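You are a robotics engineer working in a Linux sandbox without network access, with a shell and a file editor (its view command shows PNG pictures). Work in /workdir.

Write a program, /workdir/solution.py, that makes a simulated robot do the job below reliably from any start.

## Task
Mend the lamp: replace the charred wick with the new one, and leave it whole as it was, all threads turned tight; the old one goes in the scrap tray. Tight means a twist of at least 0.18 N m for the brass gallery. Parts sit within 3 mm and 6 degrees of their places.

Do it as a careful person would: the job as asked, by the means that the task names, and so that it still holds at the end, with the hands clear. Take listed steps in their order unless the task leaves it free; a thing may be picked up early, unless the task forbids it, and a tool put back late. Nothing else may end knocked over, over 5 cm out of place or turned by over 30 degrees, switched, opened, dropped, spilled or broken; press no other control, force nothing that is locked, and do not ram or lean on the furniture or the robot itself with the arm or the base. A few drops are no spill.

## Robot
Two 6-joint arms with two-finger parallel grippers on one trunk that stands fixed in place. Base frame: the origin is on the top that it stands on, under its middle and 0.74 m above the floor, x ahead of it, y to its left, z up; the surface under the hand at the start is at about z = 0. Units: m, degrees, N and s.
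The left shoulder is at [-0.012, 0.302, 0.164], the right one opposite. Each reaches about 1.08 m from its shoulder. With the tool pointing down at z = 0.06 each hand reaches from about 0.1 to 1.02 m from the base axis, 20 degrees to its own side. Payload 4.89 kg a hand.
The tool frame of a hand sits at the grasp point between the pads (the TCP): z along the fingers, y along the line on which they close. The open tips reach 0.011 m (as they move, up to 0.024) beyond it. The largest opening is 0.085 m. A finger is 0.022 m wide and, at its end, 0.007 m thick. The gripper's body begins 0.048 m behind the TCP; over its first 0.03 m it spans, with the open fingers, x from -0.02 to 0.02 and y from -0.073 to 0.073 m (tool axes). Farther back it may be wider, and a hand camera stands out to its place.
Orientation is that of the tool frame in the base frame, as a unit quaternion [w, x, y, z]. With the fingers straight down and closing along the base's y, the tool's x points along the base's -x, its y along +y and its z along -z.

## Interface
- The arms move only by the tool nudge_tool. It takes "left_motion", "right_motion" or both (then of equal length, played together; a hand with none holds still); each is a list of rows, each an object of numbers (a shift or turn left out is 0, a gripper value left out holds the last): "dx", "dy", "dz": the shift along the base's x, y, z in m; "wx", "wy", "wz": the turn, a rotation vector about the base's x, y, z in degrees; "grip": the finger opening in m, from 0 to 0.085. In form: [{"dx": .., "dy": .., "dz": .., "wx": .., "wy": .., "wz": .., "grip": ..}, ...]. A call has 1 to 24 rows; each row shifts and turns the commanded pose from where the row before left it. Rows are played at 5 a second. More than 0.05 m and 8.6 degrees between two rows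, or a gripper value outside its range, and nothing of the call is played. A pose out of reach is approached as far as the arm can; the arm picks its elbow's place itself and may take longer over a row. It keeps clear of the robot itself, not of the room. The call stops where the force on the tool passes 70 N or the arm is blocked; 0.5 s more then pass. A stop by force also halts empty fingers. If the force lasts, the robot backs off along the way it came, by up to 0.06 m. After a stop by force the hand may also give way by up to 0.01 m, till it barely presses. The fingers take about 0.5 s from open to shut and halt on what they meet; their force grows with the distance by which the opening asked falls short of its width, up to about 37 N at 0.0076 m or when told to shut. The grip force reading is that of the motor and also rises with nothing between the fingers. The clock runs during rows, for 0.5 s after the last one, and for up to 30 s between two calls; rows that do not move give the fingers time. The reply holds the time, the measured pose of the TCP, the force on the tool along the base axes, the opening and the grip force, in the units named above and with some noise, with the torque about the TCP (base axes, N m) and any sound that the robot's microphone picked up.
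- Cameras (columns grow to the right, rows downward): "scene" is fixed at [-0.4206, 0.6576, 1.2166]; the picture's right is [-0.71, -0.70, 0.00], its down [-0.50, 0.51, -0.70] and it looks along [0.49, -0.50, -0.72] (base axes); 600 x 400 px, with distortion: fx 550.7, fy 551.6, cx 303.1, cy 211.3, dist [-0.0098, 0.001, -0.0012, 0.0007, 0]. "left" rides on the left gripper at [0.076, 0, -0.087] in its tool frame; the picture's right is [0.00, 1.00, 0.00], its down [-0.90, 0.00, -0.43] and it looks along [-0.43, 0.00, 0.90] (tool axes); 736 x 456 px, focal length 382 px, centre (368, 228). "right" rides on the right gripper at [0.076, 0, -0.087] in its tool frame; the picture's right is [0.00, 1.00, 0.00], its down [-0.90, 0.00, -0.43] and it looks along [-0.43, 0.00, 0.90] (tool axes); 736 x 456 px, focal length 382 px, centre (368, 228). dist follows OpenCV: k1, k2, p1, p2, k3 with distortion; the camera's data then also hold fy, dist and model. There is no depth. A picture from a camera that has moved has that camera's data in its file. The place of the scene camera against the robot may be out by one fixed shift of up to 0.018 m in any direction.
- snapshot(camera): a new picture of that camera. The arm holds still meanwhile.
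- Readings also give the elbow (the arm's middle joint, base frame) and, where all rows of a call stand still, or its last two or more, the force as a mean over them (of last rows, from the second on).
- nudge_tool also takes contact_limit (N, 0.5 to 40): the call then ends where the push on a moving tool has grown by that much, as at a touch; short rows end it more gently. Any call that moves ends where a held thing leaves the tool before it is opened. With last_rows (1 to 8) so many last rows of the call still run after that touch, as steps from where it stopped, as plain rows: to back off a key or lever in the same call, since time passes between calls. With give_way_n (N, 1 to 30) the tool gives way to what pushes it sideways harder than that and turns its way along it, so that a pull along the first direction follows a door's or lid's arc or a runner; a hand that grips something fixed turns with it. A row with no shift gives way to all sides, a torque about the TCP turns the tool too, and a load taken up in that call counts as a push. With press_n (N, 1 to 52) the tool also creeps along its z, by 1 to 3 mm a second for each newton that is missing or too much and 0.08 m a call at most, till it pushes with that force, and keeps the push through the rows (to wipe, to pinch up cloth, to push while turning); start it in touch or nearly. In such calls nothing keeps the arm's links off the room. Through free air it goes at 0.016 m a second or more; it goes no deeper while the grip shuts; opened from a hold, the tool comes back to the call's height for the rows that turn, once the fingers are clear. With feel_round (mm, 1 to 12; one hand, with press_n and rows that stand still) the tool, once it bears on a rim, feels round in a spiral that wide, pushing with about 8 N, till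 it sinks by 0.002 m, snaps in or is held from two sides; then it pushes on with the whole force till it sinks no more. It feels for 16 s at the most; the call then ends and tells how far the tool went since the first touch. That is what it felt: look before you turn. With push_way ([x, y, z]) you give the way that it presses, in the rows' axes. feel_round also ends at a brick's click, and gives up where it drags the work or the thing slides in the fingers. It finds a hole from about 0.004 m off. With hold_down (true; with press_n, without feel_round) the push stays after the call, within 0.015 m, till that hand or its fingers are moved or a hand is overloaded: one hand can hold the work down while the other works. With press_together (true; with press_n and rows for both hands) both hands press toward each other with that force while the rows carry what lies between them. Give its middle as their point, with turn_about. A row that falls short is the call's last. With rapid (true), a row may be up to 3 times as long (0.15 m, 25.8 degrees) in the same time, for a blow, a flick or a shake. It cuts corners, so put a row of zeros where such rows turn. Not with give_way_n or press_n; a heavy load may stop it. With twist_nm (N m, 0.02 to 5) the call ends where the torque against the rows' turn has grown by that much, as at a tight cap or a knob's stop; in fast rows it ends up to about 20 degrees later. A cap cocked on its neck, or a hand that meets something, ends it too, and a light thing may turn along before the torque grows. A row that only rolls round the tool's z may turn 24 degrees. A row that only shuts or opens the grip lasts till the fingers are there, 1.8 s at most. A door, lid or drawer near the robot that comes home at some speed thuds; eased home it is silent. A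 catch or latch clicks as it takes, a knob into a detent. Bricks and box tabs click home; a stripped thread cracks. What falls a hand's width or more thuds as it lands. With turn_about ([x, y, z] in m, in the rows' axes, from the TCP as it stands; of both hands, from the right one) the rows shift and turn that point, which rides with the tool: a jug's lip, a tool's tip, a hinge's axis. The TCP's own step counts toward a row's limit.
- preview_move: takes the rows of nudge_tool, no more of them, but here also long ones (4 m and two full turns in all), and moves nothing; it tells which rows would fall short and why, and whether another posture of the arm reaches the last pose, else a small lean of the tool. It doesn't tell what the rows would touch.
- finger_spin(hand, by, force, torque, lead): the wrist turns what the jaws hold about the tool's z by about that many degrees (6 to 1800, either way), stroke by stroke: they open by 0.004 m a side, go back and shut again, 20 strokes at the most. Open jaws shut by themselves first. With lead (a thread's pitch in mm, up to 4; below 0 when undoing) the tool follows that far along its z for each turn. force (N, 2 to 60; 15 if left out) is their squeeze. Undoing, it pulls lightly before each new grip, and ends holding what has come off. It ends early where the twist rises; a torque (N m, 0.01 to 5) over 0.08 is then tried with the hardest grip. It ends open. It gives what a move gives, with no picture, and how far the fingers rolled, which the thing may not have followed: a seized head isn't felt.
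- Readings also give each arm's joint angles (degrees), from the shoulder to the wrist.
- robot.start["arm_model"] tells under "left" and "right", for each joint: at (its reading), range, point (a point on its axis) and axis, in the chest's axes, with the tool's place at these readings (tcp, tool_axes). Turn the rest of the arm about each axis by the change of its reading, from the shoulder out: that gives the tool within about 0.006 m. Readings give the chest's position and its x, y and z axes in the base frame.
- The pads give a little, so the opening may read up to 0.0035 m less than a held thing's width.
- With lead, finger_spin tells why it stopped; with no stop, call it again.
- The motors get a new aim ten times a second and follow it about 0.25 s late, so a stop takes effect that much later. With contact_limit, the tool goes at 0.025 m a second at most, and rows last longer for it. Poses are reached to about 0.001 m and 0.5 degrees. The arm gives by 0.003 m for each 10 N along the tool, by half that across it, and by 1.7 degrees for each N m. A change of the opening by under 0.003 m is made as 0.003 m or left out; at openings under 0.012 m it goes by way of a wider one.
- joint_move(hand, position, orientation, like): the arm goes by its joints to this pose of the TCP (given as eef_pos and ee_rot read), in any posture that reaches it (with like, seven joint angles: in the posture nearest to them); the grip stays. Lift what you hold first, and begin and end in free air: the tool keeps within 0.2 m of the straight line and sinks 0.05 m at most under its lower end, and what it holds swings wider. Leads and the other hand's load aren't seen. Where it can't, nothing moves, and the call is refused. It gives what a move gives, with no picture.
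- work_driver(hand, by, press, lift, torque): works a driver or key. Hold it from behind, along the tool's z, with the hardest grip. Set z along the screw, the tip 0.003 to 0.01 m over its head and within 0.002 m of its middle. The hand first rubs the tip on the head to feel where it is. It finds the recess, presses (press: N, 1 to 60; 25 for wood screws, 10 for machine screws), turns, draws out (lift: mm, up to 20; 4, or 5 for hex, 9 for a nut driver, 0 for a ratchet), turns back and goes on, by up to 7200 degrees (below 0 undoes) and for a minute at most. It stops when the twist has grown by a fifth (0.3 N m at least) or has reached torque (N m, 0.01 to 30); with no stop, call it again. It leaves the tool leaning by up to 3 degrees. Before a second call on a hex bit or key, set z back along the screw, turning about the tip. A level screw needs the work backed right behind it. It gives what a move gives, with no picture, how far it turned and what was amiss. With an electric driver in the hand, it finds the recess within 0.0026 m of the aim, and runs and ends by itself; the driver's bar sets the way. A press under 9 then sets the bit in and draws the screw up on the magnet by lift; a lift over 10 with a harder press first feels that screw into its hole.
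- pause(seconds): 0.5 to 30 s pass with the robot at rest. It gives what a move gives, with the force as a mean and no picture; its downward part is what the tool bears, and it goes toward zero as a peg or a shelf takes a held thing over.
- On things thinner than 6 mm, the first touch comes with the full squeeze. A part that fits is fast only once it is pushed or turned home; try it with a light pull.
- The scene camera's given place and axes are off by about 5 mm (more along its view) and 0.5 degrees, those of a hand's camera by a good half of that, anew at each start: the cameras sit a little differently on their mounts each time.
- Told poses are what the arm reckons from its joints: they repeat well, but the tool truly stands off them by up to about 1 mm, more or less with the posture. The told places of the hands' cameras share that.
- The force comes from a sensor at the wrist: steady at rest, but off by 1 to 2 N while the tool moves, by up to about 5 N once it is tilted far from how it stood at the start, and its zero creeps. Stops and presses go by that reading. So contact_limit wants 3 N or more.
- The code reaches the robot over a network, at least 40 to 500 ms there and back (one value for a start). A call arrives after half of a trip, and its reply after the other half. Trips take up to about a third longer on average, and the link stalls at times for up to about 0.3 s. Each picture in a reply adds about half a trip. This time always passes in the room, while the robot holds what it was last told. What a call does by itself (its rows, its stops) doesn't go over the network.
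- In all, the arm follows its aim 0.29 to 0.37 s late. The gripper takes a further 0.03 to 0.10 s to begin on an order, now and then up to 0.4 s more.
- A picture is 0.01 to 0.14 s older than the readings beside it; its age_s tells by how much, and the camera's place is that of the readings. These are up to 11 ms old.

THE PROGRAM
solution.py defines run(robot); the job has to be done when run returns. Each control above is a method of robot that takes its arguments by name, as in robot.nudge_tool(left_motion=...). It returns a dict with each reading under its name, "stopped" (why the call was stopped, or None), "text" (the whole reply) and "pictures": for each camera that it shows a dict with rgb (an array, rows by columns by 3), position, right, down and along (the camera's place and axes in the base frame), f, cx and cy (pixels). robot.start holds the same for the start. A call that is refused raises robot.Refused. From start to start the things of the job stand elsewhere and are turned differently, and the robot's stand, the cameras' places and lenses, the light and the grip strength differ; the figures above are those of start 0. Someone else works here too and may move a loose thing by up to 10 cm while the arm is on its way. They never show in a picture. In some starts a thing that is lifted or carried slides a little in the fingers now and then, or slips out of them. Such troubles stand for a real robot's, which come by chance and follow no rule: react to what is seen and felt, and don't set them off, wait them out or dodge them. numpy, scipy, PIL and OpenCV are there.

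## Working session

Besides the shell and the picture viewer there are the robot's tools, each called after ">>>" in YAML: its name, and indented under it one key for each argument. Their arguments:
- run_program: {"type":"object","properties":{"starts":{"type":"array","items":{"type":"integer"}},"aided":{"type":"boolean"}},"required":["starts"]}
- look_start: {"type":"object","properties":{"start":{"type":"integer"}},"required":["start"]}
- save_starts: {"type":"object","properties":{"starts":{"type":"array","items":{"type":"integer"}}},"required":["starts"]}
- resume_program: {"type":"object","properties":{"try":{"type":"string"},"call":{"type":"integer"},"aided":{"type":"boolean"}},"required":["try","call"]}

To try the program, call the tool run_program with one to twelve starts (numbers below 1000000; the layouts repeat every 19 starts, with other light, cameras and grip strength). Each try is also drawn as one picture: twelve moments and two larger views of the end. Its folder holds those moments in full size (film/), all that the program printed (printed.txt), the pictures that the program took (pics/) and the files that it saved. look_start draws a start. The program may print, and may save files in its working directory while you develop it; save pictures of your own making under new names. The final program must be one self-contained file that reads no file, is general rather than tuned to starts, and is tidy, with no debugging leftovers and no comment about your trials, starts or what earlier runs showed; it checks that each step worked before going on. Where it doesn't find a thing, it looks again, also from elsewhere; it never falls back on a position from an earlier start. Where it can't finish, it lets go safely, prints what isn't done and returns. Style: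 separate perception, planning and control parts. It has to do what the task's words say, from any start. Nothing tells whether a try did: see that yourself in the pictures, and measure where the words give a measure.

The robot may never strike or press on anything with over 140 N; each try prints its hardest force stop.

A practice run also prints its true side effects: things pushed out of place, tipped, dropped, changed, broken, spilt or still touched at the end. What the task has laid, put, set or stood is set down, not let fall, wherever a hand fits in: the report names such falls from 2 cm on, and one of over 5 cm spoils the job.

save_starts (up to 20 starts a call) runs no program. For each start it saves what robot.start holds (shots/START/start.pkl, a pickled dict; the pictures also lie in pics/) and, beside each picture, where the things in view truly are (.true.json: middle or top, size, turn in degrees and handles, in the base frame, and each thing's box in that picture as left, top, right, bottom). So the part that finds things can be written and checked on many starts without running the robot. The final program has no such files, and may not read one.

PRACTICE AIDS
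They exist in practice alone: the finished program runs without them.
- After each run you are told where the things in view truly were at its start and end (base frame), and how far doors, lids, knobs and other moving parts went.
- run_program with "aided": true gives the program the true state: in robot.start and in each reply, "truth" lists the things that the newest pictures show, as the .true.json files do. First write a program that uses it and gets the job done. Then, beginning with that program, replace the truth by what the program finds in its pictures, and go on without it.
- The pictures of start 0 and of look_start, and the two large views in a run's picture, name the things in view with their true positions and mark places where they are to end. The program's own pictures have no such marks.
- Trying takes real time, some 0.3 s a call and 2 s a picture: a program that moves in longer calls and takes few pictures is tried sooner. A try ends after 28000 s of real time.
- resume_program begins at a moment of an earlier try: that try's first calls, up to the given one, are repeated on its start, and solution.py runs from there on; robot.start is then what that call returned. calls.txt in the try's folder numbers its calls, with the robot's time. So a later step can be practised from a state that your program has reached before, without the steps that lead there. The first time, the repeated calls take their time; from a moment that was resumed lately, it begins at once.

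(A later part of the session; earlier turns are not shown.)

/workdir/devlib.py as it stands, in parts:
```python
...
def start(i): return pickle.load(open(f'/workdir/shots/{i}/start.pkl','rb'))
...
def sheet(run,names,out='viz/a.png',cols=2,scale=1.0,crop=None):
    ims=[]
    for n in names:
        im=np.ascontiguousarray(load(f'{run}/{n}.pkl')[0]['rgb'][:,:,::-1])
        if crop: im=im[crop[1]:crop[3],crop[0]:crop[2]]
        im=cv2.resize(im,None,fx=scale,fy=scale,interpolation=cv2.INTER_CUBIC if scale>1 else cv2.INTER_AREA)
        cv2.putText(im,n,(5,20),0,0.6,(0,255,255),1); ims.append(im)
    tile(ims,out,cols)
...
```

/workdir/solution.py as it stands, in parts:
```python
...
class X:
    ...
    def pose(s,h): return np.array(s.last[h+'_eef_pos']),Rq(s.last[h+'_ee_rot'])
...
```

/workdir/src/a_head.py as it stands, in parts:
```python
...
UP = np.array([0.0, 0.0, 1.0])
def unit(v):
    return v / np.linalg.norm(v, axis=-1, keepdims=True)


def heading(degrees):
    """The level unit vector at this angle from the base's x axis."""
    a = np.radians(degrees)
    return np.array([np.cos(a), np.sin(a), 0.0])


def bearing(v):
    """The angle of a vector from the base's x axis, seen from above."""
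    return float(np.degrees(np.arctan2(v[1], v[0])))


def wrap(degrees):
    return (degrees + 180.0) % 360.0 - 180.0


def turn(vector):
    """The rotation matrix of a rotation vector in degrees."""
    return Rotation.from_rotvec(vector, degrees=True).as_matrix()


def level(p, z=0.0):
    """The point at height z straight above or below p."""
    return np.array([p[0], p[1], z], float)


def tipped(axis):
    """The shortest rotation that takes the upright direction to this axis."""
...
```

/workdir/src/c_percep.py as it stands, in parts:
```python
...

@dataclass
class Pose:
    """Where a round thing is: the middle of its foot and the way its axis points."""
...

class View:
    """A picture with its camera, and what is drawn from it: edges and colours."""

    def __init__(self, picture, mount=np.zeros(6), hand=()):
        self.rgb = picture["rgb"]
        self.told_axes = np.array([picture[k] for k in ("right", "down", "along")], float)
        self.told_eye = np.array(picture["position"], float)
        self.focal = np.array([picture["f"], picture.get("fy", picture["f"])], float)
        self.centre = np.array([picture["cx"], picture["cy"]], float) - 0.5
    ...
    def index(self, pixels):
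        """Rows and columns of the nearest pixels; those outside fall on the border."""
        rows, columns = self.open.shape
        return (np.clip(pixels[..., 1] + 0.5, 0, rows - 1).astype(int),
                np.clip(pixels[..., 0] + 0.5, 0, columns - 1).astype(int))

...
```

View /workdir/viz/a.png

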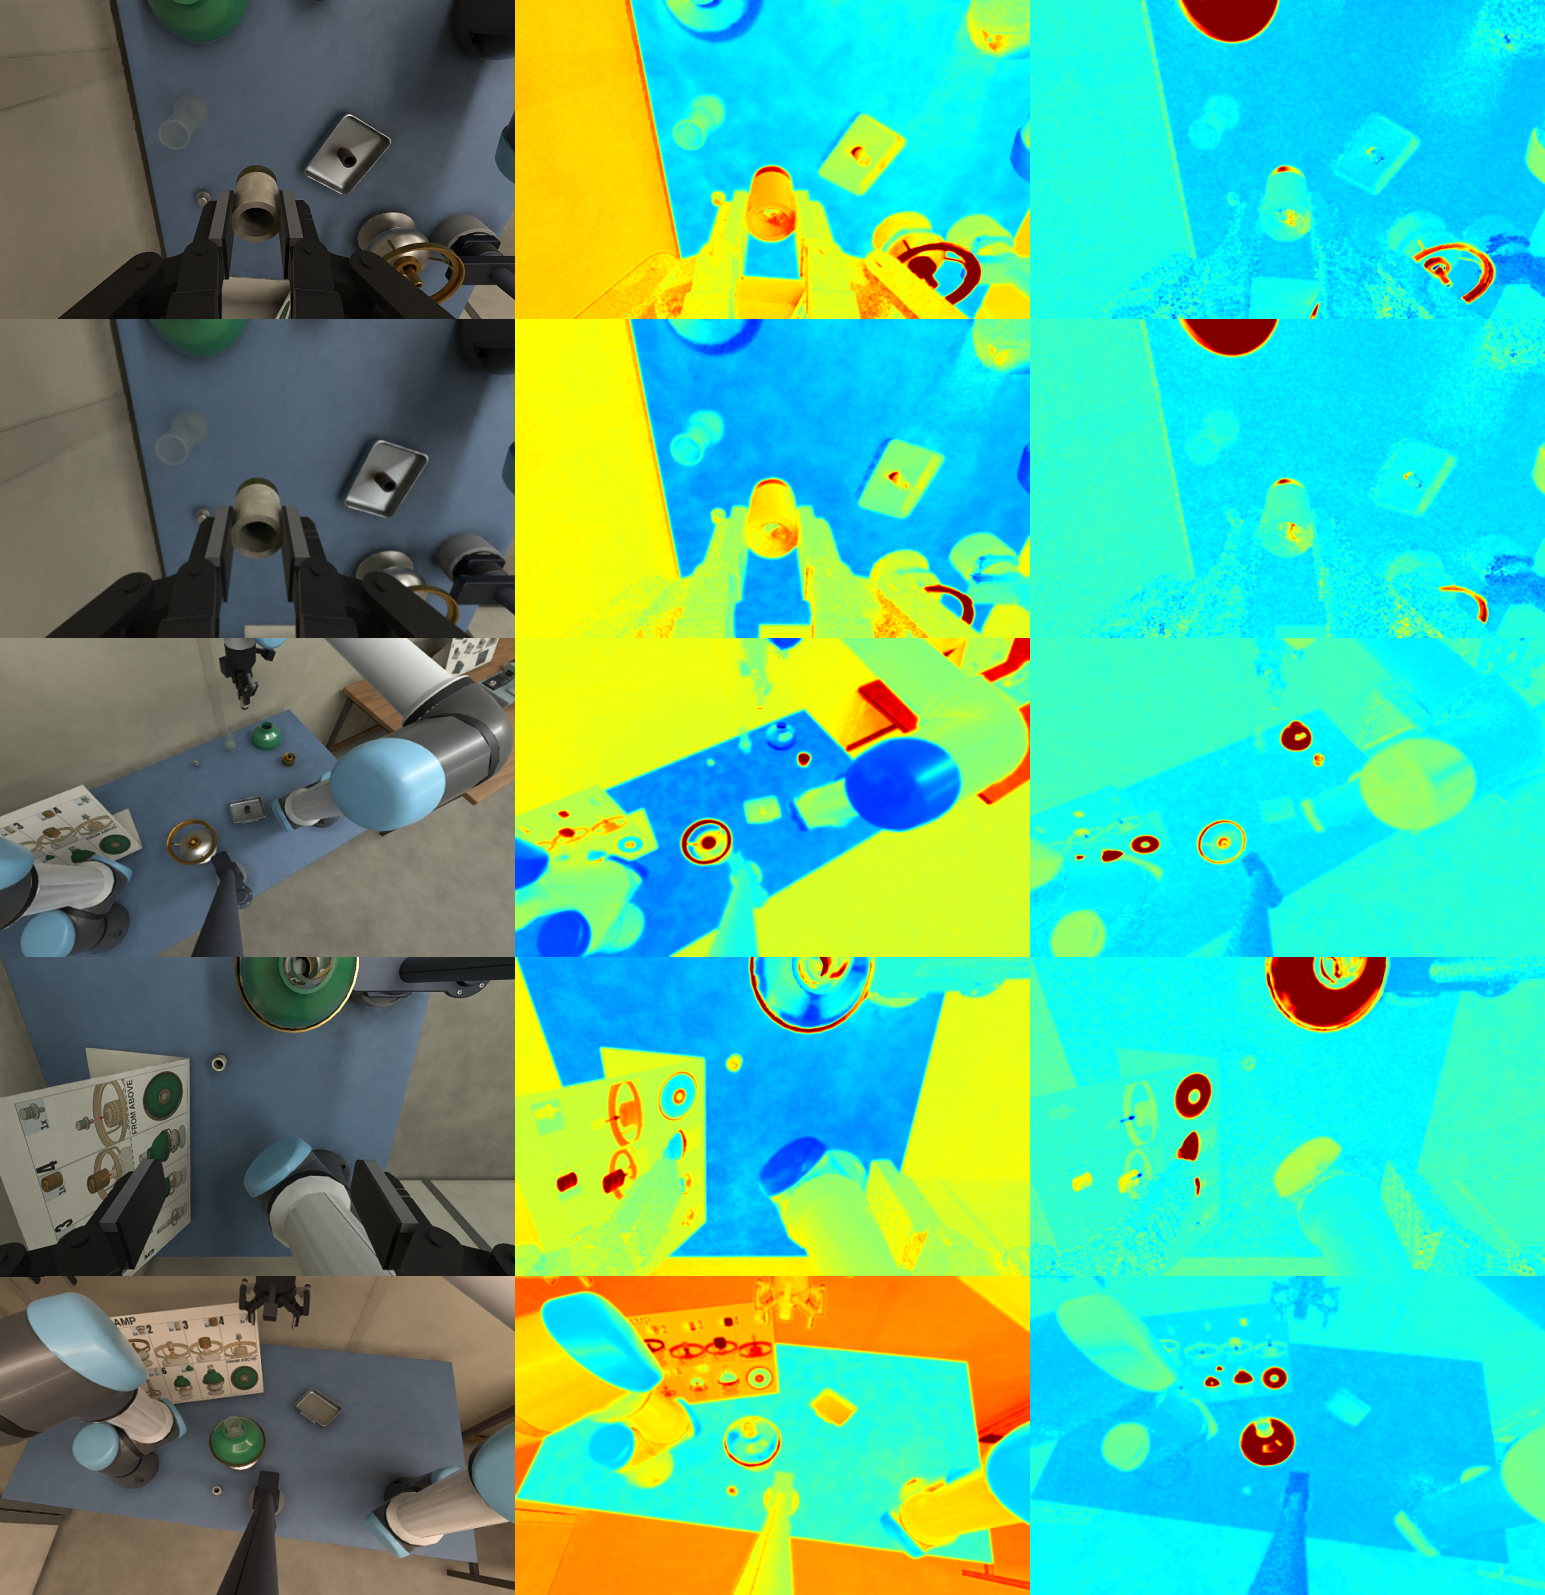

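```bash
cd /workdir; cat >> src/a_head.py <<'EOF'

@dataclass
class Pose:
    """Where a round thing is: the middle of its foot and the way its axis points."""
    foot: np.ndarray
    axis: np.ndarray

    def at(self, height):
        return self.foot + self.axis * height

    def moved(self, change):
        """Shifted by the first three values, and its axis tipped by the last two."""
        return Pose(self.foot + change[:3], unit(self.axis + tipped(self.axis)[:, :2] @ change[3:5]))


def standing(foot):
    return Pose(np.array(foot, float), UP)


@dataclass
class Tool:
    """A pose of a hand: its grasp point, and its axes as columns."""
    position: np.ndarray
    rotation: np.ndarray

    def shifted(self, shift):
        return Tool(self.position + shift, self.rotation)

    def backed(self, distance):
        return self.shifted(-distance * self.rotation[:, 2])

    def to_base(self, pose):
        return Pose(self.position + self.rotation @ pose.foot, self.rotation @ pose.axis)

    def to_tool(self, pose):
        return Pose((pose.foot - self.position) @ self.rotation, pose.axis @ self.rotation)


def facing(azimuth, lean=0.0):
    """Fingers down with the camera on the side of azimuth; the hand leans over to that side."""
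    x = heading(azimuth)
    y = np.cross(-UP, x)
    return turn(-lean * y) @ np.c_[x, y, -UP]

EOF
python - <<'EOF'
s=open('/workdir/src/c_percep.py').read()
a=s.index('@dataclass\nclass Pose'); b=s.index('class View:')
s=s[:a]+s[b:]
open('/workdir/src/c_percep.py','w').write(s)
EOF
cat > src/d_plan.py <<'EOF'

# ---------------------------------------------------------------------------
# Planning
# ---------------------------------------------------------------------------

def chain(start, end, radius, count):
    """Spheres, as rows of x, y, z and radius, along a line."""
    return np.c_[np.linspace(start, end, count), np.full(count, radius)]


def finger_tip(opening):
    """How far the finger tips reach beyond the grasp point."""
    return np.interp(opening, [0.024, 0.054, 0.07, 0.085], [0.0245, 0.0206, 0.017, 0.011])


def hand_spheres(tool, opening):
    """Spheres that cover the fingers, the gripper's body and the camera."""
    tip, gap = finger_tip(opening), opening / 2
    half = [(x, gap + 0.005, tip - back, 0.006) for x in (-0.006, 0.006) for back in (0.006, 0.016, 0.028)]
    half += [(0, gap + 0.014, tip - 0.045, 0.017), (0, 0.026 + 0.6 * gap, -0.045, 0.021),
             (0, 0.045, -0.068, 0.021), (0.08, 0.02, -0.102, 0.026)]
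    body = [(0, 0, -0.068, 0.021), (0, 0, -0.112, 0.04), (0, 0, -0.15, 0.045), (0, 0, -0.195, 0.045),
            (0.045, 0, -0.125, 0.025)]
    spheres = np.vstack([half, np.array(half) * [1, -1, 1, 1], body])
    return np.c_[tool.position + spheres[:, :3] @ tool.rotation.T, spheres[:, 3]]


class Linkage:
    """The geometry of one arm with its elbow up."""
    UPPER, FORE, ASIDE, KNUCKLE, WRIST = 0.425, 0.392, 0.127, 0.1, 0.242

    def __init__(self, start, side):
        self.shoulder = np.add(start["chest position"], start["arm_model"][side]["point"][0])
        self.hand = 1.0 if side == "right" else -1.0

    def plane(self, tool):
        """The azimuth of the plane in which the arm bends."""
        wrist = level(tool.backed(self.WRIST).position - self.shoulder)
        return bearing(wrist) - self.hand * np.degrees(np.arcsin(min(1.0, self.ASIDE / np.linalg.norm(wrist))))

    def roll(self, tool):
        """The last joint's angle: nought with the camera on the shoulder's side."""
        upright = tipped(-tool.rotation[:, 2]).T @ tool.rotation
        return wrap(bearing(upright[:, 0]) - self.plane(tool) - 180.0)

    def posed(self, position, roll, back=UP):
        """The hand at this place and roll, with its back end pointing the given way."""
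        plane = self.plane(Tool(position, tipped(back) @ facing(0.0)))
        return Tool(position, tipped(back) @ facing(plane + 180.0 + roll))

    def spheres(self, tool):
        """Spheres that cover the arm from the shoulder to the wrist."""
        ahead = heading(self.plane(tool))
        aside = self.hand * np.cross(UP, ahead)
        wrist = tool.backed(self.WRIST).position
        knuckle = wrist - self.KNUCKLE * unit(self.hand * np.cross(tool.rotation[:, 2], aside))
        reach = knuckle - self.ASIDE * aside - self.shoulder
        span = np.linalg.norm(reach)
        cosine = (self.UPPER ** 2 + span ** 2 - self.FORE ** 2) / (2 * self.UPPER * span)
        rise = np.arctan2(reach[2], reach @ ahead) + np.arccos(np.clip(cosine, -1.0, 1.0))
        elbow = self.shoulder + self.UPPER * (np.cos(rise) * ahead + np.sin(rise) * UP)
        return np.vstack([chain(self.shoulder + 0.138 * aside, elbow + 0.138 * aside, 0.065, 8),
                          chain(elbow, self.shoulder + reach, 0.05, 9),
                          chain(self.shoulder + reach, knuckle, 0.05, 4), chain(knuckle, wrist, 0.055, 3)])

    def sweep(self, start, goal, step):
        """Poses from start to goal on an arc round the shoulder, one for each row."""
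        def values(tool):
            offset = tool.position - self.shoulder
            return np.r_[bearing(offset), np.hypot(*offset[:2]), offset[2], self.roll(tool), -tool.rotation[:, 2]]
        first, last = values(start), values(goal)
        count = max(1, int(np.linalg.norm(goal.position - start.position) / step))
        while True:
            tools = [self.posed(self.shoulder + v[1] * heading(v[0]) + v[2] * UP, v[3], unit(v[4:]))
                     for v in np.linspace(first, last, count + 1)]
            rows = np.array([difference(a, b) for a, b in zip(tools, tools[1:])])
            excess = max(np.linalg.norm(rows[:, :3], axis=1).max() / step,
                         np.linalg.norm(rows[:, 3:], axis=1).max() / 8.0)
            if excess <= 1.0:
                return tools[1:]
            count = int(count * excess) + 1


def difference(start, goal):
    """The shift and the turn that take one pose of the hand to another."""
    return np.r_[goal.position - start.position,
                 Rotation.from_matrix(goal.rotation @ start.rotation.T).as_rotvec(degrees=True)]


def straight(start, goal, step):
    """Poses from start to goal on a straight line, one for each row."""
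    way = difference(start, goal)
    count = int(max(np.linalg.norm(way[:3]) / step, np.linalg.norm(way[3:]) / 8.0)) + 1
    return [Tool(start.position + way[:3] * k / count, turn(way[3:] * k / count) @ start.rotation)
            for k in range(1, count + 1)]
EOF
cat > ex13.py <<'EOF'
import pickle
def run(robot):
    last=[robot.start]
    def tool(s):
        q=last[0][s+'_ee_rot']; return Tool(np.array(last[0][s+'_eef_pos']),Rotation.from_quat(q[1:]+q[:1]).as_matrix())
    K={s:Linkage(robot.start,s) for s in('left','right')}
    def rows(s,tools):
        return [dict(zip(('dx','dy','dz','wx','wy','wz'),map(float,difference(a,b)))) for a,b in zip([tool(s)]+tools,tools)]
    def go(s,g):
        r=rows(s,K[s].sweep(tool(s),g,0.045))
        for i in range(0,len(r),24):
            last[0]=robot.nudge_tool(**{s+'_motion':r[i:i+24]})
            if last[0]['stopped']: print('STOP',last[0]['stopped'])
        e=difference(tool(s),g)
        print(s,g.position,'err',(e[:3]*1000).round(1),e[3:].round(1),'q',last[0][s+'_joint angles'],'plane %.1f roll %.1f'%(K[s].plane(g),K[s].roll(g)),'elbow',last[0][s+'_elbow'],K[s].spheres(g)[8,:3].round(3),[ (k,v) for k,v in last[0].items() if 'reach' in k])
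    def snap(s,name):
        r=robot.snapshot(camera=s)
        pickle.dump({'pic':r['pictures'][s],'read':{k:v for k,v in last[0].items() if k!='pictures'},'truth':r.get('truth')},open(name+'.pkl','wb'))
    P=lambda *a:np.array(a,float)
    go('right',Tool(P(0.36,-0.30,0.42),facing(90))); snap('right','R1')
    go('left',Tool(P(0.33,0.10,0.44),facing(-75))); snap('left','L1')
    go('left',Tool(P(0.22,0.10,0.44),facing(30))); snap('left','L2')
    go('left',Tool(P(0.42,0.50,0.50),facing(90))); snap('left','L3')
    go('right',Tool(P(0.33,-0.20,0.42),facing(-90))); snap('right','R2')
    go('right',Tool(P(0.22,0.02,0.42),facing(-90))); snap('right','R3')
    for g in (Tool(P(0.15,-0.24,0.045),facing(-90)),Tool(P(0.0,0.05,0.045),facing(-90)),Tool(P(0.2,0.28,0.045),facing(-90)),Tool(P(0.3,-0.28,0.045),facing(-90))):
        r=robot.preview_move(right_motion=rows('right',[g.backed(0.3),g.backed(0.05),g]))
        print({k:v for k,v in r.items() if k!='pictures'})
EOF
cat src/a_head.py src/b_things.py src/c_percep.py src/d_plan.py ex13.py > solution.py; python -c "import solution"; python -c "
from devlib import *
print(type(start(0)['left_ee_rot']))"
```

```text
<class 'list'>
```

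>>> run_program:
  starts: [17]
  aided: true

```text
start 17: the program ran to its end; ended at 26 s after 17 calls; force stops 0; side effects: none; picture: runs/015_start17/film.png
truly, at the start (base frame, m): glass chimney middle [0.15, 0.1, 0.178], turned -90.0 degrees; green shade middle [0.15, 0.1, 0.159], turned -90.0 degrees; scrap tray top [0.085, -0.183, 0.004], turned -84.0 degrees; leaflet middle [0.397, 0.399, 0.133], turned -81.0 degrees; oil lamp font middle [0.15, 0.1, 0.065], turned -90.0 degrees
truly, at the end (base frame, m): new wick middle [0.219, 0.316, 0.018], turned 24.0 degrees; perforated thimble middle [0.15, 0.1, 0.133], turned -90.0 degrees; glass chimney middle [0.15, 0.1, 0.178], turned -90.0 degrees; green shade middle [0.15, 0.1, 0.159], turned -90.0 degrees; brass gallery middle [0.15, 0.1, 0.107], turned -90.0 degrees; scrap tray top [0.085, -0.183, 0.004], turned -84.0 degrees; oil lamp font middle [0.15, 0.1, 0.065], turned -90.0 degrees; leaflet middle [0.397, 0.399, 0.133], turned -81.0 degrees
 m and 0.0 degrees; no clear posture reaches the last pose from here)', 'right hand would fall short': 'row 1, 2, 3 (row 1: the arm would meet the other arm; short by 0.047 m and 0.0 degrees; no clear posture reaches the last pose from here)', 'truth': [{'name': 'new wick', 'centre': [0.219, 0.316, 0.018], 'size': [0.024, 0.024, 0.036], 'yaw': 24.0, 'tilt': 0, 'foot_top_z': [0.0, 0.036]}, {'name': 'perforated thimble', 'centre': [0.15, 0.1, 0.133], 'size': [0.026, 0.026, 0.03], 'yaw': -90.0, 'tilt': 0, 'foot_top_z': [0.118, 0.148]}, {'name': 'glass chimney', 'centre': [0.15, 0.1, 0.178], 'size': [0.06, 0.058, 0.135], 'yaw': -90.0, 'tilt': 0, 'foot_top_z': [0.11, 0.245]}, {'name': 'green shade', 'centre': [0.15, 0.1, 0.159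], 'size': [0.144, 0.142, 0.088], 'yaw': -90.0, 'tilt': 0, 'foot_top_z': [0.115, 0.203]}, {'name': 'brass gallery', 'centre': [0.15, 0.1, 0.107], 'size': [0.054, 0.054, 0.042], 'yaw': -90.0, 'tilt': 0, 'foot_top_z': [0.085, 0.128]}, {'name': 'scrap tray', 'top': [0.085, -0.183, 0.004], 'size': [0.12, 0.09], 'yaw': -84.0}, {'name': 'oil lamp font', 'centre': [0.15, 0.1, 0.065], 'size': [0.156, 0.154, 0.13], 'yaw': -90.0, 'tilt': 0, 'foot_top_z': [0.0, 0.13]}, {'name': 'leaflet', 'centre': [0.397, 0.399, 0.133], 'size': [0.42, 0.193, 0.265], 'yaw': -81.0, 'tilt': 0, 'foot_top_z': [0.0, 0.265]}]}
{'stopped': None, 'text': 'every row is in reach', 'every row is in reach': '', 'truth': [{'name': 'new wick', 'centre': [0.219, 0.316, 0.018], 'size': [0.024, 0.024, 0.036], 'yaw': 24.0, 'tilt': 0, 'foot_top_z': [0.0, 0.036]}, {'name': 'perforated thimble', 'centre': [0.15, 0.1, 0.133], 'size': [0.026, 0.026, 0.03], 'yaw': -90.0, 'tilt': 0, 'foot_top_z': [0.118, 0.148]}, {'name': 'glass chimney', 'centre': [0.15, 0.1, 0.178], 'size': [0.06, 0.058, 0.135], 'yaw': -90.0, 'tilt': 0, 'foot_top_z': [0.11, 0.245]}, {'name': 'green shade', 'centre': [0.15, 0.1, 0.159], 'size': [0.144, 0.142, 0.088], 'yaw': -90.0, 'tilt': 0, 'foot_top_z': [0.115, 0.203]}, {'name': 'brass gallery', 'centre': [0.15, 0.1, 0.107], 'size': [0.054, 0.054, 0.042], 'yaw': -90.0, 'tilt': 0, 'foot_top_z': [0.085, 0.128]}, {'name': 'scrap tray', 'top': [0.085, -0.183, 0.004], 'size': [0.12, 0.09], 'yaw': -84.0}, {'name': 'oil lamp font', 'centre': [0.15, 0.1, 0.065], 'size': [0.156, 0.154, 0.13], 'yaw': -90.0, 'tilt': 0, 'foot_top_z': [0.0, 0.13]}, {'name': 'leaflet', 'centre': [0.397, 0.399, 0.133], 'size': [0.42, 0.193, 0.265], 'yaw': -81.0, 'tilt': 0, 'foot_top_z': [0.0, 0.265]}]}
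```

```bash
cd /workdir; sed "s/'truth'.*//" runs/015_start17/printed.txt | cut -c1-420; python -c "
from devlib import *
sheet('runs/015_start17',['L1','L2','L3','R1','R2','R3'],'viz/a.png',2,0.9)"
```

```text
right [ 0.36 -0.3   0.42] err [-0.2  0.2  0.1] [-0.1 -0.1 -0. ] q [-2.7, -25.2, 0.0, 98.4, 73.1, 89.9, 87.3] plane -1.4 roll -88.6 elbow [-0.12, -0.404, 0.5491] [-0.119 -0.416  0.55 ] []
left [0.33 0.1  0.44] err [ 0.6  0.  -0.2] [-0.2 -0.   0. ] q [31.3, -11.1, 0.0, 86.1, 74.9, 90.1, 136.4] plane -32.2 roll 137.2 elbow [-0.013, 0.4559, 0.5813] [-0.008  0.463  0.582] []
left [0.22 0.1  0.44] err [-0.6 -0.2 -0.4] [-0.2  0.3  0.1] q [41.7, -19.5, 0.0, 92.0, 72.6, 90.4, -108.4] plane -42.7 roll -107.3 elbow [-0.0509, 0.509, 0.5649] [-0.043  0.515  0.566] []
left [0.42 0.5  0.5 ] err [ 0.2  0.4 -0.4] [ 0.2  0.3 -0.3] q [-34.1, -15.3, 0.0, 79.9, 64.7, 89.6, -123.8] plane 32.7 roll -122.7 elbow [-0.029, 0.351, 0.574] [-0.031  0.362  0.575] []
right [ 0.33 -0.2   0.42] err [ 0.2 -0.2  0.4] [0.2 0.1 0.2] q [16.7, -21.6, 0.0, 96.5, 74.8, 90.2, -73.1] plane 17.8 roll 72.2 elbow [-0.092, -0.458, 0.5589] [-0.087 -0.467  0.56 ] []
right [0.22 0.02 0.42] err [ 0.2  0.3 -0.8] [-0.2 -0.2 -0.2] q [53.2, -5.0, 0.0, 83.9, 78.9, 89.8, -37.0] plane 54.3 roll 35.7 elbow [0.0319, -0.4451, 0.5871] [ 0.04  -0.448  0.588] []
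{'stopped': None, 'text': "right hand would fall short: row 2, 3 (row 2: the arm would meet the robot's body; short by 0.07 m and 0.0 degrees; no clear posture reaches the last pose from here; it does with the tool turned by [0.0, -15.0, 0.0] degrees about the base axes)", 'right hand would fall short': "row 2, 3 (row 2: the arm would meet the robot's body; short by 0.07 m and 0.0 degrees; no clear posture reaches th
{'stopped': None, 'text': "right hand would fall short: row 2, 3 (row 2: the arm would meet the robot's body; short by 0.04 m and 0.0 degrees; no clear posture reaches the last pose from here; it does with the tool turned by [0.0, 15.0, 0.0] degrees about the base axes)", 'right hand would fall short': "row 2, 3 (row 2: the arm would meet the robot's body; short by 0.04 m and 0.0 degrees; no clear posture reaches the
{'stopped': None, 'text': 'right hand would fall short: row 1, 2, 3 (row 1: the arm would meet the other arm; short by 0.047 m and 0.0 degrees; no clear posture reaches the last pose from here)', 'right hand would fall short': 'row 1, 2, 3 (row 1: the arm would meet the other arm; short by 0.047 m and 0.0 degrees; no clear posture reaches the last pose from here)', 
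{'stopped': None, 'text': 'every row is in reach', 'every row is in reach': '', 
```

View /workdir/viz/a.png

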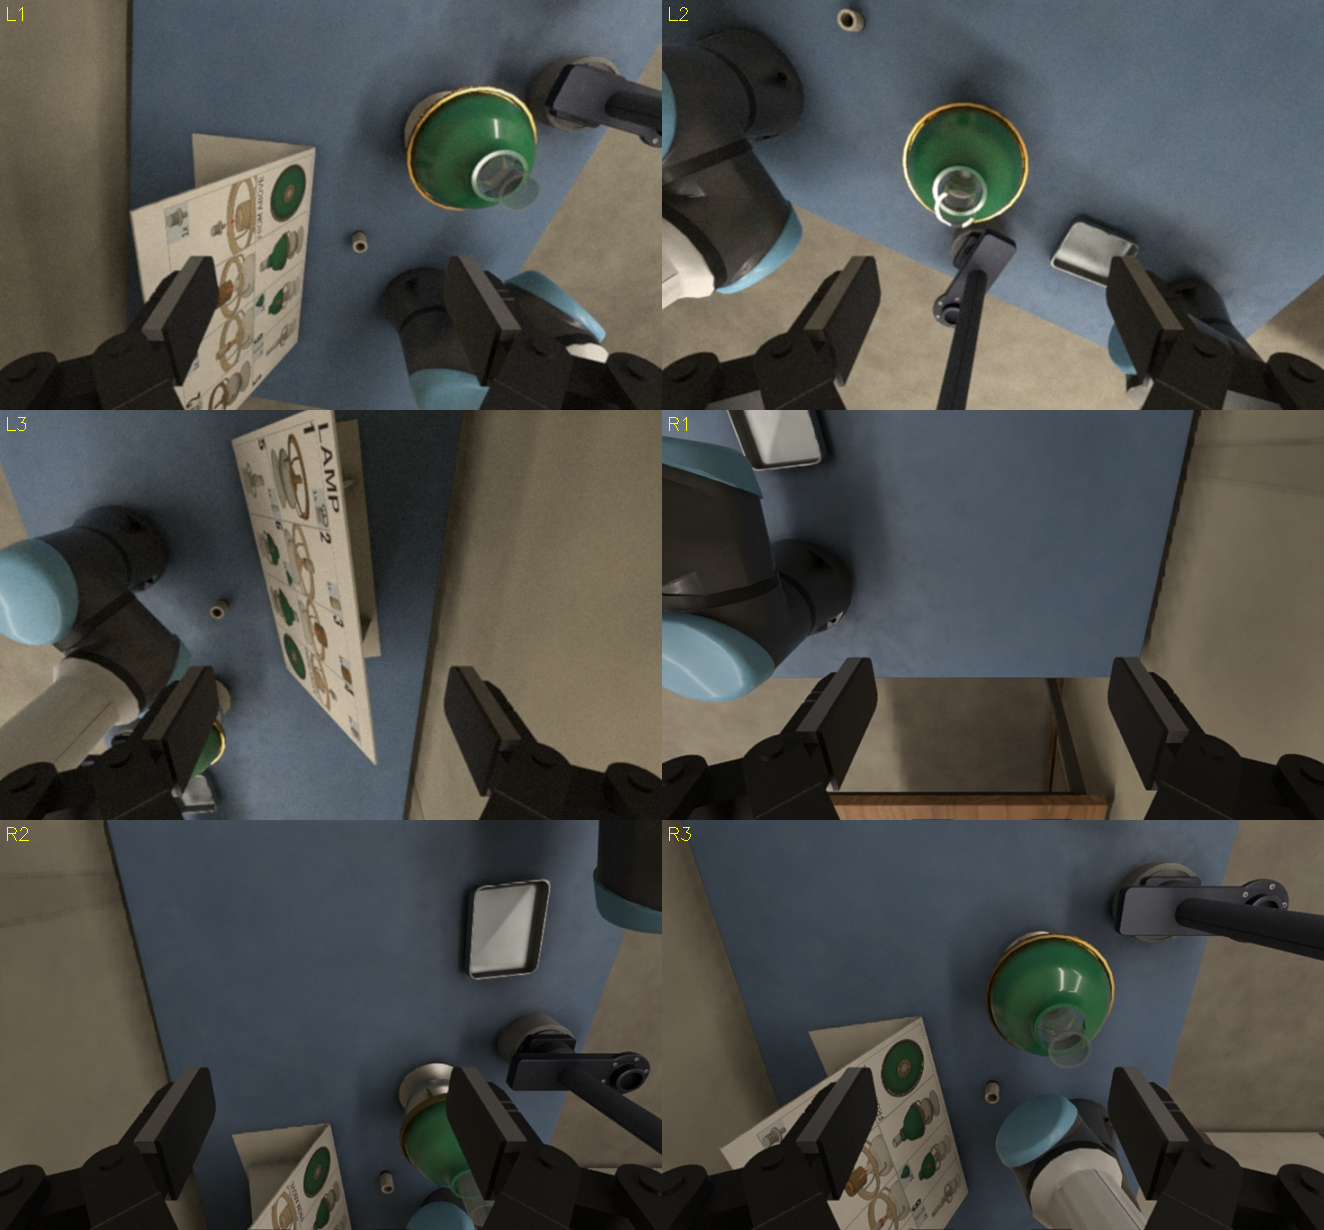

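```bash
cd /workdir; sed -i 's/0.425, 0.392, 0.127, 0.1, 0.242/0.425, 0.392, 0.134, 0.1, 0.242/' src/d_plan.py; python - <<'EOF'
s=open('ex13.py').read()
s=s[:s.index("    for g in (Tool(P(0.15")]
a=s.index("        print(s,g.position"); b=s.index("    def snap")
s=s[:a]+"        if np.abs(e[:3]).max()>0.002: print('SHORT',s,g.position,e)\n"+s[b:]
open('ex13.py','w').write(s)
EOF
cat src/a_head.py src/b_things.py src/c_percep.py src/d_plan.py ex13.py > solution.py
```

```text
(no output)
```

>>> run_program:
  starts: [38,39,40,41,42,43,44,45,46,47]
  aided: true

```text
start 38: the program ran to its end; ended at 26 s after 13 calls; force stops 0; side effects: none; picture: runs/016_start38/film.png
truly, at the start (base frame, m): new wick middle [0.015, 0.099, 0.018], turned -57.0 degrees; glass chimney middle [0.15, -0.05, 0.178], turned -90.0 degrees; green shade middle [0.15, -0.05, 0.159], turned -90.0 degrees; scrap tray top [0.273, -0.262, 0.004], turned -114.0 degrees; leaflet middle [0.395, 0.311, 0.133], turned -73.0 degrees
truly, at the end (base frame, m): new wick middle [0.015, 0.099, 0.018], turned -57.0 degrees; perforated thimble middle [0.15, -0.05, 0.133], turned -90.0 degrees; glass chimney middle [0.15, -0.05, 0.178], turned -90.0 degrees; green shade middle [0.15, -0.05, 0.159], turned -90.0 degrees; brass gallery middle [0.15, -0.05, 0.107], turned -90.0 degrees; scrap tray top [0.273, -0.262, 0.004], turned -114.0 degrees; oil lamp font middle [0.15, -0.05, 0.065], turned -90.0 degrees

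start 39: the program ran to its end; ended at 26 s after 13 calls; force stops 0; side effects: none; picture: runs/016_start39/film.png
truly, at the start (base frame, m): new wick middle [0.269, 0.144, 0.018], turned 140.0 degrees; perforated thimble middle [0.15, 0.0, 0.133], turned -90.0 degrees; glass chimney middle [0.15, 0.0, 0.178], turned -90.0 degrees; green shade middle [0.15, 0.0, 0.159], turned -90.0 degrees; brass gallery middle [0.15, 0.0, 0.107], turned -90.0 degrees; scrap tray top [0.264, -0.187, 0.004], turned -120.0 degrees; leaflet middle [0.444, 0.34, 0.133], turned -96.0 degrees
truly, at the end (base frame, m): new wick middle [0.269, 0.144, 0.018], turned 140.0 degrees; perforated thimble middle [0.15, 0.0, 0.133], turned -90.0 degrees; glass chimney middle [0.15, 0.0, 0.178], turned -90.0 degrees; green shade middle [0.15, 0.0, 0.159], turned -90.0 degrees; brass gallery middle [0.15, 0.0, 0.107], turned -90.0 degrees; scrap tray top [0.264, -0.187, 0.004], turned -120.0 degrees; oil lamp font middle [0.15, 0.0, 0.065], turned -90.0 degrees; leaflet middle [0.444, 0.34, 0.133], turned -96.0 degrees

start 40: the program ran to its end; ended at 28 s after 13 calls; force stops 0; side effects: none; picture: runs/016_start40/film.png
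truly, at the start (base frame, m): new wick middle [0.224, 0.214, 0.018], turned 58.0 degrees; glass chimney middle [0.15, 0.1, 0.178], turned -90.0 degrees; green shade middle [0.15, 0.1, 0.159], turned -90.0 degrees; scrap tray top [0.278, -0.103, 0.004], turned -94.0 degrees; leaflet middle [0.406, 0.441, 0.133], turned -89.0 degrees
truly, at the end (base frame, m): new wick middle [0.224, 0.214, 0.018], turned 58.0 degrees; glass chimney middle [0.15, 0.1, 0.178], turned -90.0 degrees; green shade middle [0.15, 0.1, 0.159], turned -90.0 degrees; brass gallery middle [0.15, 0.1, 0.107], turned -90.0 degrees; scrap tray top [0.278, -0.103, 0.004], turned -94.0 degrees; oil lamp font middle [0.15, 0.1, 0.065], turned -90.0 degrees; leaflet middle [0.406, 0.441, 0.133], turned -89.0 degrees; scrap tray middle [0.278, -0.103, 0.013], turned -94.0 degrees

start 41: the program ran to its end; ended at 27 s after 13 calls; force stops 0; side effects: none; picture: runs/016_start41/film.png
truly, at the start (base frame, m): new wick middle [0.203, 0.273, 0.018], turned 72.0 degrees; glass chimney middle [0.15, 0.1, 0.178], turned -90.0 degrees; green shade middle [0.15, 0.1, 0.159], turned -90.0 degrees; scrap tray top [0.09, -0.191, 0.004], turned -80.0 degrees; leaflet middle [0.411, 0.447, 0.133], turned -93.0 degrees
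truly, at the end (base frame, m): new wick middle [0.203, 0.273, 0.018], turned 72.0 degrees; glass chimney middle [0.15, 0.1, 0.178], turned -90.0 degrees; green shade middle [0.15, 0.1, 0.159], turned -90.0 degrees; brass gallery middle [0.15, 0.1, 0.107], turned -90.0 degrees; scrap tray top [0.09, -0.191, 0.004], turned -80.0 degrees; oil lamp font middle [0.15, 0.1, 0.065], turned -90.0 degrees; leaflet middle [0.411, 0.447, 0.133], turned -93.0 degrees

start 42: the program ran to its end; ended at 30 s after 13 calls; force stops 0; side effects: none; picture: runs/016_start42/film.png
truly, at the start (base frame, m): new wick middle [0.171, 0.035, 0.018], turned 132.0 degrees; glass chimney middle [0.15, -0.1, 0.178], turned -90.0 degrees; green shade middle [0.15, -0.1, 0.159], turned -90.0 degrees; scrap tray top [0.255, -0.281, 0.004], turned -89.0 degrees; leaflet middle [0.469, 0.125, 0.133], turned -98.0 degrees
truly, at the end (base frame, m): new wick middle [0.171, 0.035, 0.018], turned 132.0 degrees; glass chimney middle [0.15, -0.1, 0.178], turned -90.0 degrees; green shade middle [0.15, -0.1, 0.159], turned -90.0 degrees; brass gallery middle [0.15, -0.1, 0.107], turned -90.0 degrees; scrap tray top [0.255, -0.281, 0.004], turned -89.0 degrees; oil lamp font middle [0.15, -0.1, 0.065], turned -90.0 degrees; leaflet middle [0.469, 0.125, 0.133], turned -98.0 degrees

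start 43: the program ran to its end; ended at 29 s after 13 calls; force stops 0; side effects: none; picture: runs/016_start43/film.png
truly, at the start (base frame, m): new wick middle [0.196, 0.252, 0.018], turned 129.0 degrees; glass chimney middle [0.15, 0.0, 0.178], turned -90.0 degrees; green shade middle [0.15, 0.0, 0.159], turned -90.0 degrees; scrap tray top [0.272, -0.298, 0.004], turned -127.0 degrees; leaflet middle [0.416, 0.206, 0.133], turned -93.0 degrees; scrap tray middle [0.272, -0.298, 0.013], turned -127.0 degrees
truly, at the end (base frame, m): new wick middle [0.196, 0.252, 0.018], turned 129.0 degrees; perforated thimble middle [0.15, 0.0, 0.133], turned -90.0 degrees; glass chimney middle [0.15, 0.0, 0.178], turned -90.0 degrees; green shade middle [0.15, 0.0, 0.159], turned -90.0 degrees; brass gallery middle [0.15, 0.0, 0.107], turned -90.0 degrees; scrap tray top [0.272, -0.298, 0.004], turned -127.0 degrees; oil lamp font middle [0.15, 0.0, 0.065], turned -90.0 degrees; leaflet middle [0.416, 0.206, 0.133], turned -93.0 degrees

start 44: the program ran to its end; ended at 28 s after 13 calls; force stops 0; side effects: none; picture: runs/016_start44/film.png
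truly, at the start (base frame, m): new wick middle [0.153, 0.235, 0.018], turned 46.0 degrees; glass chimney middle [0.15, 0.1, 0.178], turned -90.0 degrees; green shade middle [0.15, 0.1, 0.159], turned -90.0 degrees; brass gallery middle [0.15, 0.1, 0.107], turned -90.0 degrees; scrap tray top [0.145, -0.212, 0.004], turned -62.0 degrees; leaflet middle [0.439, 0.424, 0.133], turned -93.0 degrees
truly, at the end (base frame, m): new wick middle [0.153, 0.235, 0.018], turned 46.0 degrees; perforated thimble middle [0.15, 0.1, 0.133], turned -90.0 degrees; glass chimney middle [0.15, 0.1, 0.178], turned -90.0 degrees; green shade middle [0.15, 0.1, 0.159], turned -90.0 degrees; brass gallery middle [0.15, 0.1, 0.107], turned -90.0 degrees; scrap tray top [0.145, -0.212, 0.004], turned -62.0 degrees; oil lamp font middle [0.15, 0.1, 0.065], turned -90.0 degrees; leaflet middle [0.439, 0.424, 0.133], turned -93.0 degrees

start 45: the program ran to its end; ended at 31 s after 13 calls; force stops 0; side effects: none; picture: runs/016_start45/film.png
truly, at the start (base frame, m): new wick middle [0.153, 0.267, 0.018], turned 34.0 degrees; perforated thimble middle [0.15, 0.0, 0.133], turned -90.0 degrees; glass chimney middle [0.15, 0.0, 0.178], turned -90.0 degrees; green shade middle [0.15, 0.0, 0.159], turned -90.0 degrees; brass gallery middle [0.15, 0.0, 0.107], turned -90.0 degrees; scrap tray top [0.266, -0.283, 0.004], turned -114.0 degrees; leaflet middle [0.412, 0.207, 0.133], turned -86.0 degrees
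truly, at the end (base frame, m): new wick middle [0.153, 0.267, 0.018], turned 34.0 degrees; perforated thimble middle [0.15, 0.0, 0.133], turned -90.0 degrees; glass chimney middle [0.15, 0.0, 0.178], turned -90.0 degrees; green shade middle [0.15, 0.0, 0.159], turned -90.0 degrees; brass gallery middle [0.15, 0.0, 0.107], turned -90.0 degrees; scrap tray top [0.266, -0.283, 0.004], turned -114.0 degrees; oil lamp font middle [0.15, 0.0, 0.065], turned -90.0 degrees; leaflet middle [0.412, 0.207, 0.133], turned -86.0 degrees

start 46: the program ran to its end; ended at 26 s after 13 calls; force stops 0; side effects: none; picture: runs/016_start46/film.png
truly, at the start (base frame, m): new wick middle [0.011, 0.145, 0.018], turned -67.0 degrees; glass chimney middle [0.15, 0.1, 0.178], turned -90.0 degrees; green shade middle [0.15, 0.1, 0.159], turned -90.0 degrees; scrap tray top [0.347, -0.128, 0.004], turned -124.0 degrees; leaflet middle [0.425, 0.288, 0.133], turned -74.0 degrees; scrap tray middle [0.347, -0.128, 0.013], turned -124.0 degrees; oil lamp font middle [0.15, 0.1, 0.065], turned -90.0 degrees
truly, at the end (base frame, m): new wick middle [0.011, 0.145, 0.018], turned -67.0 degrees; perforated thimble middle [0.15, 0.1, 0.133], turned -90.0 degrees; glass chimney middle [0.15, 0.1, 0.178], turned -90.0 degrees; green shade middle [0.15, 0.1, 0.159], turned -90.0 degrees; brass gallery middle [0.15, 0.1, 0.107], turned -90.0 degrees; scrap tray top [0.347, -0.128, 0.004], turned -124.0 degrees; oil lamp font middle [0.15, 0.1, 0.065], turned -90.0 degrees

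start 47: the program ran to its end; ended at 26 s after 13 calls; force stops 0; side effects: none; picture: runs/016_start47/film.png
truly, at the start (base frame, m): new wick middle [0.195, 0.208, 0.018], turned 125.0 degrees; perforated thimble middle [0.15, 0.0, 0.133], turned -90.0 degrees; glass chimney middle [0.15, 0.0, 0.178], turned -90.0 degrees; green shade middle [0.15, 0.0, 0.159], turned -90.0 degrees; brass gallery middle [0.15, 0.0, 0.107], turned -90.0 degrees; scrap tray top [0.116, -0.18, 0.004], turned -89.0 degrees; leaflet middle [0.373, 0.333, 0.133], turned -104.0 degrees
truly, at the end (base frame, m): new wick middle [0.195, 0.208, 0.018], turned 125.0 degrees; perforated thimble middle [0.15, 0.0, 0.133], turned -90.0 degrees; glass chimney middle [0.15, 0.0, 0.178], turned -90.0 degrees; green shade middle [0.15, 0.0, 0.159], turned -90.0 degrees; brass gallery middle [0.15, 0.0, 0.107], turned -90.0 degrees; scrap tray top [0.116, -0.18, 0.004], turned -89.0 degrees; oil lamp font middle [0.15, 0.0, 0.065], turned -90.0 degrees
```

>>> run_program:
  starts: [48,49,50,51,52,53,54,56]
  aided: true

```text
start 48: the program ran to its end; ended at 26 s after 13 calls; force stops 0; side effects: none; picture: runs/017_start48/film.png
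truly, at the start (base frame, m): new wick middle [0.333, 0.124, 0.018], turned 114.0 degrees; glass chimney middle [0.15, 0.0, 0.178], turned -90.0 degrees; green shade middle [0.15, 0.0, 0.159], turned -90.0 degrees; scrap tray top [0.261, -0.172, 0.004], turned -106.0 degrees; leaflet middle [0.47, 0.313, 0.133], turned -88.0 degrees; scrap tray middle [0.261, -0.172, 0.013], turned -106.0 degrees
truly, at the end (base frame, m): new wick middle [0.333, 0.124, 0.018], turned 114.0 degrees; perforated thimble middle [0.15, 0.0, 0.133], turned -90.0 degrees; glass chimney middle [0.15, 0.0, 0.178], turned -90.0 degrees; green shade middle [0.15, 0.0, 0.159], turned -90.0 degrees; brass gallery middle [0.15, 0.0, 0.107], turned -90.0 degrees; scrap tray top [0.261, -0.172, 0.004], turned -106.0 degrees; oil lamp font middle [0.15, 0.0, 0.065], turned -90.0 degrees

start 49: the program ran to its end; ended at 28 s after 13 calls; force stops 0; side effects: none; picture: runs/017_start49/film.png
truly, at the start (base frame, m): new wick middle [0.243, 0.173, 0.018], turned 95.0 degrees; perforated thimble middle [0.15, 0.0, 0.133], turned -90.0 degrees; glass chimney middle [0.15, 0.0, 0.178], turned -90.0 degrees; green shade middle [0.15, 0.0, 0.159], turned -90.0 degrees; brass gallery middle [0.15, 0.0, 0.107], turned -90.0 degrees; scrap tray top [0.087, -0.211, 0.004], turned -125.0 degrees; leaflet middle [0.457, 0.213, 0.133], turned -102.0 degrees
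truly, at the end (base frame, m): new wick middle [0.243, 0.173, 0.018], turned 95.0 degrees; perforated thimble middle [0.15, 0.0, 0.133], turned -90.0 degrees; glass chimney middle [0.15, 0.0, 0.178], turned -90.0 degrees; green shade middle [0.15, 0.0, 0.159], turned -90.0 degrees; brass gallery middle [0.15, 0.0, 0.107], turned -90.0 degrees; scrap tray top [0.087, -0.211, 0.004], turned -125.0 degrees; oil lamp font middle [0.15, 0.0, 0.065], turned -90.0 degrees

start 50: the program ran to its end; ended at 25 s after 13 calls; force stops 0; side effects: none; picture: runs/017_start50/film.png
truly, at the start (base frame, m): new wick middle [0.142, 0.112, 0.018], turned 68.0 degrees; glass chimney middle [0.15, 0.0, 0.178], turned -90.0 degrees; green shade middle [0.15, 0.0, 0.159], turned -90.0 degrees; scrap tray top [0.083, -0.22, 0.004], turned -110.0 degrees
truly, at the end (base frame, m): new wick middle [0.142, 0.112, 0.018], turned 68.0 degrees; perforated thimble middle [0.15, 0.0, 0.133], turned -90.0 degrees; glass chimney middle [0.15, 0.0, 0.178], turned -90.0 degrees; green shade middle [0.15, 0.0, 0.159], turned -90.0 degrees; brass gallery middle [0.15, 0.0, 0.107], turned -90.0 degrees; scrap tray top [0.083, -0.22, 0.004], turned -110.0 degrees; oil lamp font middle [0.15, 0.0, 0.065], turned -90.0 degrees; leaflet middle [0.337, 0.415, 0.133], turned -80.0 degrees

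start 51: the program ran to its end; ended at 27 s after 13 calls; force stops 0; side effects: none; picture: runs/017_start51/film.png
truly, at the start (base frame, m): new wick middle [0.277, 0.13, 0.018], turned 179.0 degrees; perforated thimble middle [0.15, -0.05, 0.133], turned -90.0 degrees; glass chimney middle [0.15, -0.05, 0.178], turned -90.0 degrees; green shade middle [0.15, -0.05, 0.159], turned -90.0 degrees; brass gallery middle [0.15, -0.05, 0.107], turned -90.0 degrees; scrap tray top [0.301, -0.237, 0.004], turned -78.0 degrees; leaflet middle [0.435, 0.148, 0.133], turned -93.0 degrees
truly, at the end (base frame, m): new wick middle [0.277, 0.13, 0.018], turned 179.0 degrees; perforated thimble middle [0.15, -0.05, 0.133], turned -90.0 degrees; glass chimney middle [0.15, -0.05, 0.178], turned -90.0 degrees; green shade middle [0.15, -0.05, 0.159], turned -90.0 degrees; brass gallery middle [0.15, -0.05, 0.107], turned -90.0 degrees; scrap tray top [0.301, -0.237, 0.004], turned -78.0 degrees; oil lamp font middle [0.15, -0.05, 0.065], turned -90.0 degrees; leaflet middle [0.435, 0.148, 0.133], turned -93.0 degrees

start 52: the program ran to its end; ended at 26 s after 13 calls; force stops 0; side effects: none; picture: runs/017_start52/film.png
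truly, at the start (base frame, m): new wick middle [0.001, 0.195, 0.018], turned -7.0 degrees; glass chimney middle [0.15, 0.1, 0.178], turned -90.0 degrees; green shade middle [0.15, 0.1, 0.159], turned -90.0 degrees; brass gallery middle [0.15, 0.1, 0.107], turned -90.0 degrees; scrap tray top [0.084, -0.196, 0.004], turned -121.0 degrees; leaflet middle [0.448, 0.265, 0.133], turned -104.0 degrees
truly, at the end (base frame, m): new wick middle [0.001, 0.195, 0.018], turned -7.0 degrees; perforated thimble middle [0.15, 0.1, 0.133], turned -90.0 degrees; glass chimney middle [0.15, 0.1, 0.178], turned -90.0 degrees; green shade middle [0.15, 0.1, 0.159], turned -90.0 degrees; brass gallery middle [0.15, 0.1, 0.107], turned -90.0 degrees; scrap tray top [0.084, -0.196, 0.004], turned -121.0 degrees; oil lamp font middle [0.15, 0.1, 0.065], turned -90.0 degrees

start 53: the program ran to its end; ended at 25 s after 13 calls; force stops 0; side effects: none; picture: runs/017_start53/film.png
truly, at the start (base frame, m): new wick middle [0.171, 0.179, 0.018], turned -125.0 degrees; glass chimney middle [0.15, 0.05, 0.178], turned -90.0 degrees; green shade middle [0.15, 0.05, 0.159], turned -90.0 degrees; scrap tray top [0.148, -0.177, 0.004], turned -95.0 degrees; leaflet middle [0.482, 0.333, 0.133], turned -89.0 degrees
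truly, at the end (base frame, m): new wick middle [0.171, 0.179, 0.018], turned -125.0 degrees; perforated thimble middle [0.15, 0.05, 0.133], turned -90.0 degrees; glass chimney middle [0.15, 0.05, 0.178], turned -90.0 degrees; green shade middle [0.15, 0.05, 0.159], turned -90.0 degrees; brass gallery middle [0.15, 0.05, 0.107], turned -90.0 degrees; scrap tray top [0.148, -0.177, 0.004], turned -95.0 degrees; oil lamp font middle [0.15, 0.05, 0.065], turned -90.0 degrees

start 54: the program ran to its end; ended at 26 s after 13 calls; force stops 0; side effects: none; picture: runs/017_start54/film.png
truly, at the start (base frame, m): new wick middle [0.303, -0.018, 0.018], turned -85.0 degrees; glass chimney middle [0.15, 0.05, 0.178], turned -90.0 degrees; green shade middle [0.15, 0.05, 0.159], turned -90.0 degrees; brass gallery middle [0.15, 0.05, 0.107], turned -90.0 degrees; scrap tray top [0.201, -0.174, 0.004], turned -107.0 degrees; leaflet middle [0.357, 0.436, 0.133], turned -91.0 degrees
truly, at the end (base frame, m): new wick middle [0.303, -0.018, 0.018], turned -85.0 degrees; perforated thimble middle [0.15, 0.05, 0.133], turned -90.0 degrees; glass chimney middle [0.15, 0.05, 0.178], turned -90.0 degrees; green shade middle [0.15, 0.05, 0.159], turned -90.0 degrees; brass gallery middle [0.15, 0.05, 0.107], turned -90.0 degrees; scrap tray top [0.201, -0.174, 0.004], turned -107.0 degrees; oil lamp font middle [0.15, 0.05, 0.065], turned -90.0 degrees; leaflet middle [0.357, 0.436, 0.133], turned -91.0 degrees

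start 56: the program ran to its end; ended at 32 s after 13 calls; force stops 0; side effects: none; picture: runs/017_start56/film.png
truly, at the start (base frame, m): new wick middle [0.14, 0.224, 0.018], turned 83.0 degrees; glass chimney middle [0.15, 0.1, 0.178], turned -90.0 degrees; green shade middle [0.15, 0.1, 0.159], turned -90.0 degrees; scrap tray top [0.242, -0.18, 0.004], turned -121.0 degrees; leaflet middle [0.423, 0.358, 0.133], turned -93.0 degrees
truly, at the end (base frame, m): new wick middle [0.14, 0.224, 0.018], turned 83.0 degrees; perforated thimble middle [0.15, 0.1, 0.133], turned -90.0 degrees; glass chimney middle [0.15, 0.1, 0.178], turned -90.0 degrees; green shade middle [0.15, 0.1, 0.159], turned -90.0 degrees; brass gallery middle [0.15, 0.1, 0.107], turned -90.0 degrees; scrap tray top [0.242, -0.18, 0.004], turned -121.0 degrees; oil lamp font middle [0.15, 0.1, 0.065], turned -90.0 degrees; leaflet middle [0.423, 0.358, 0.133], turned -93.0 degrees
```

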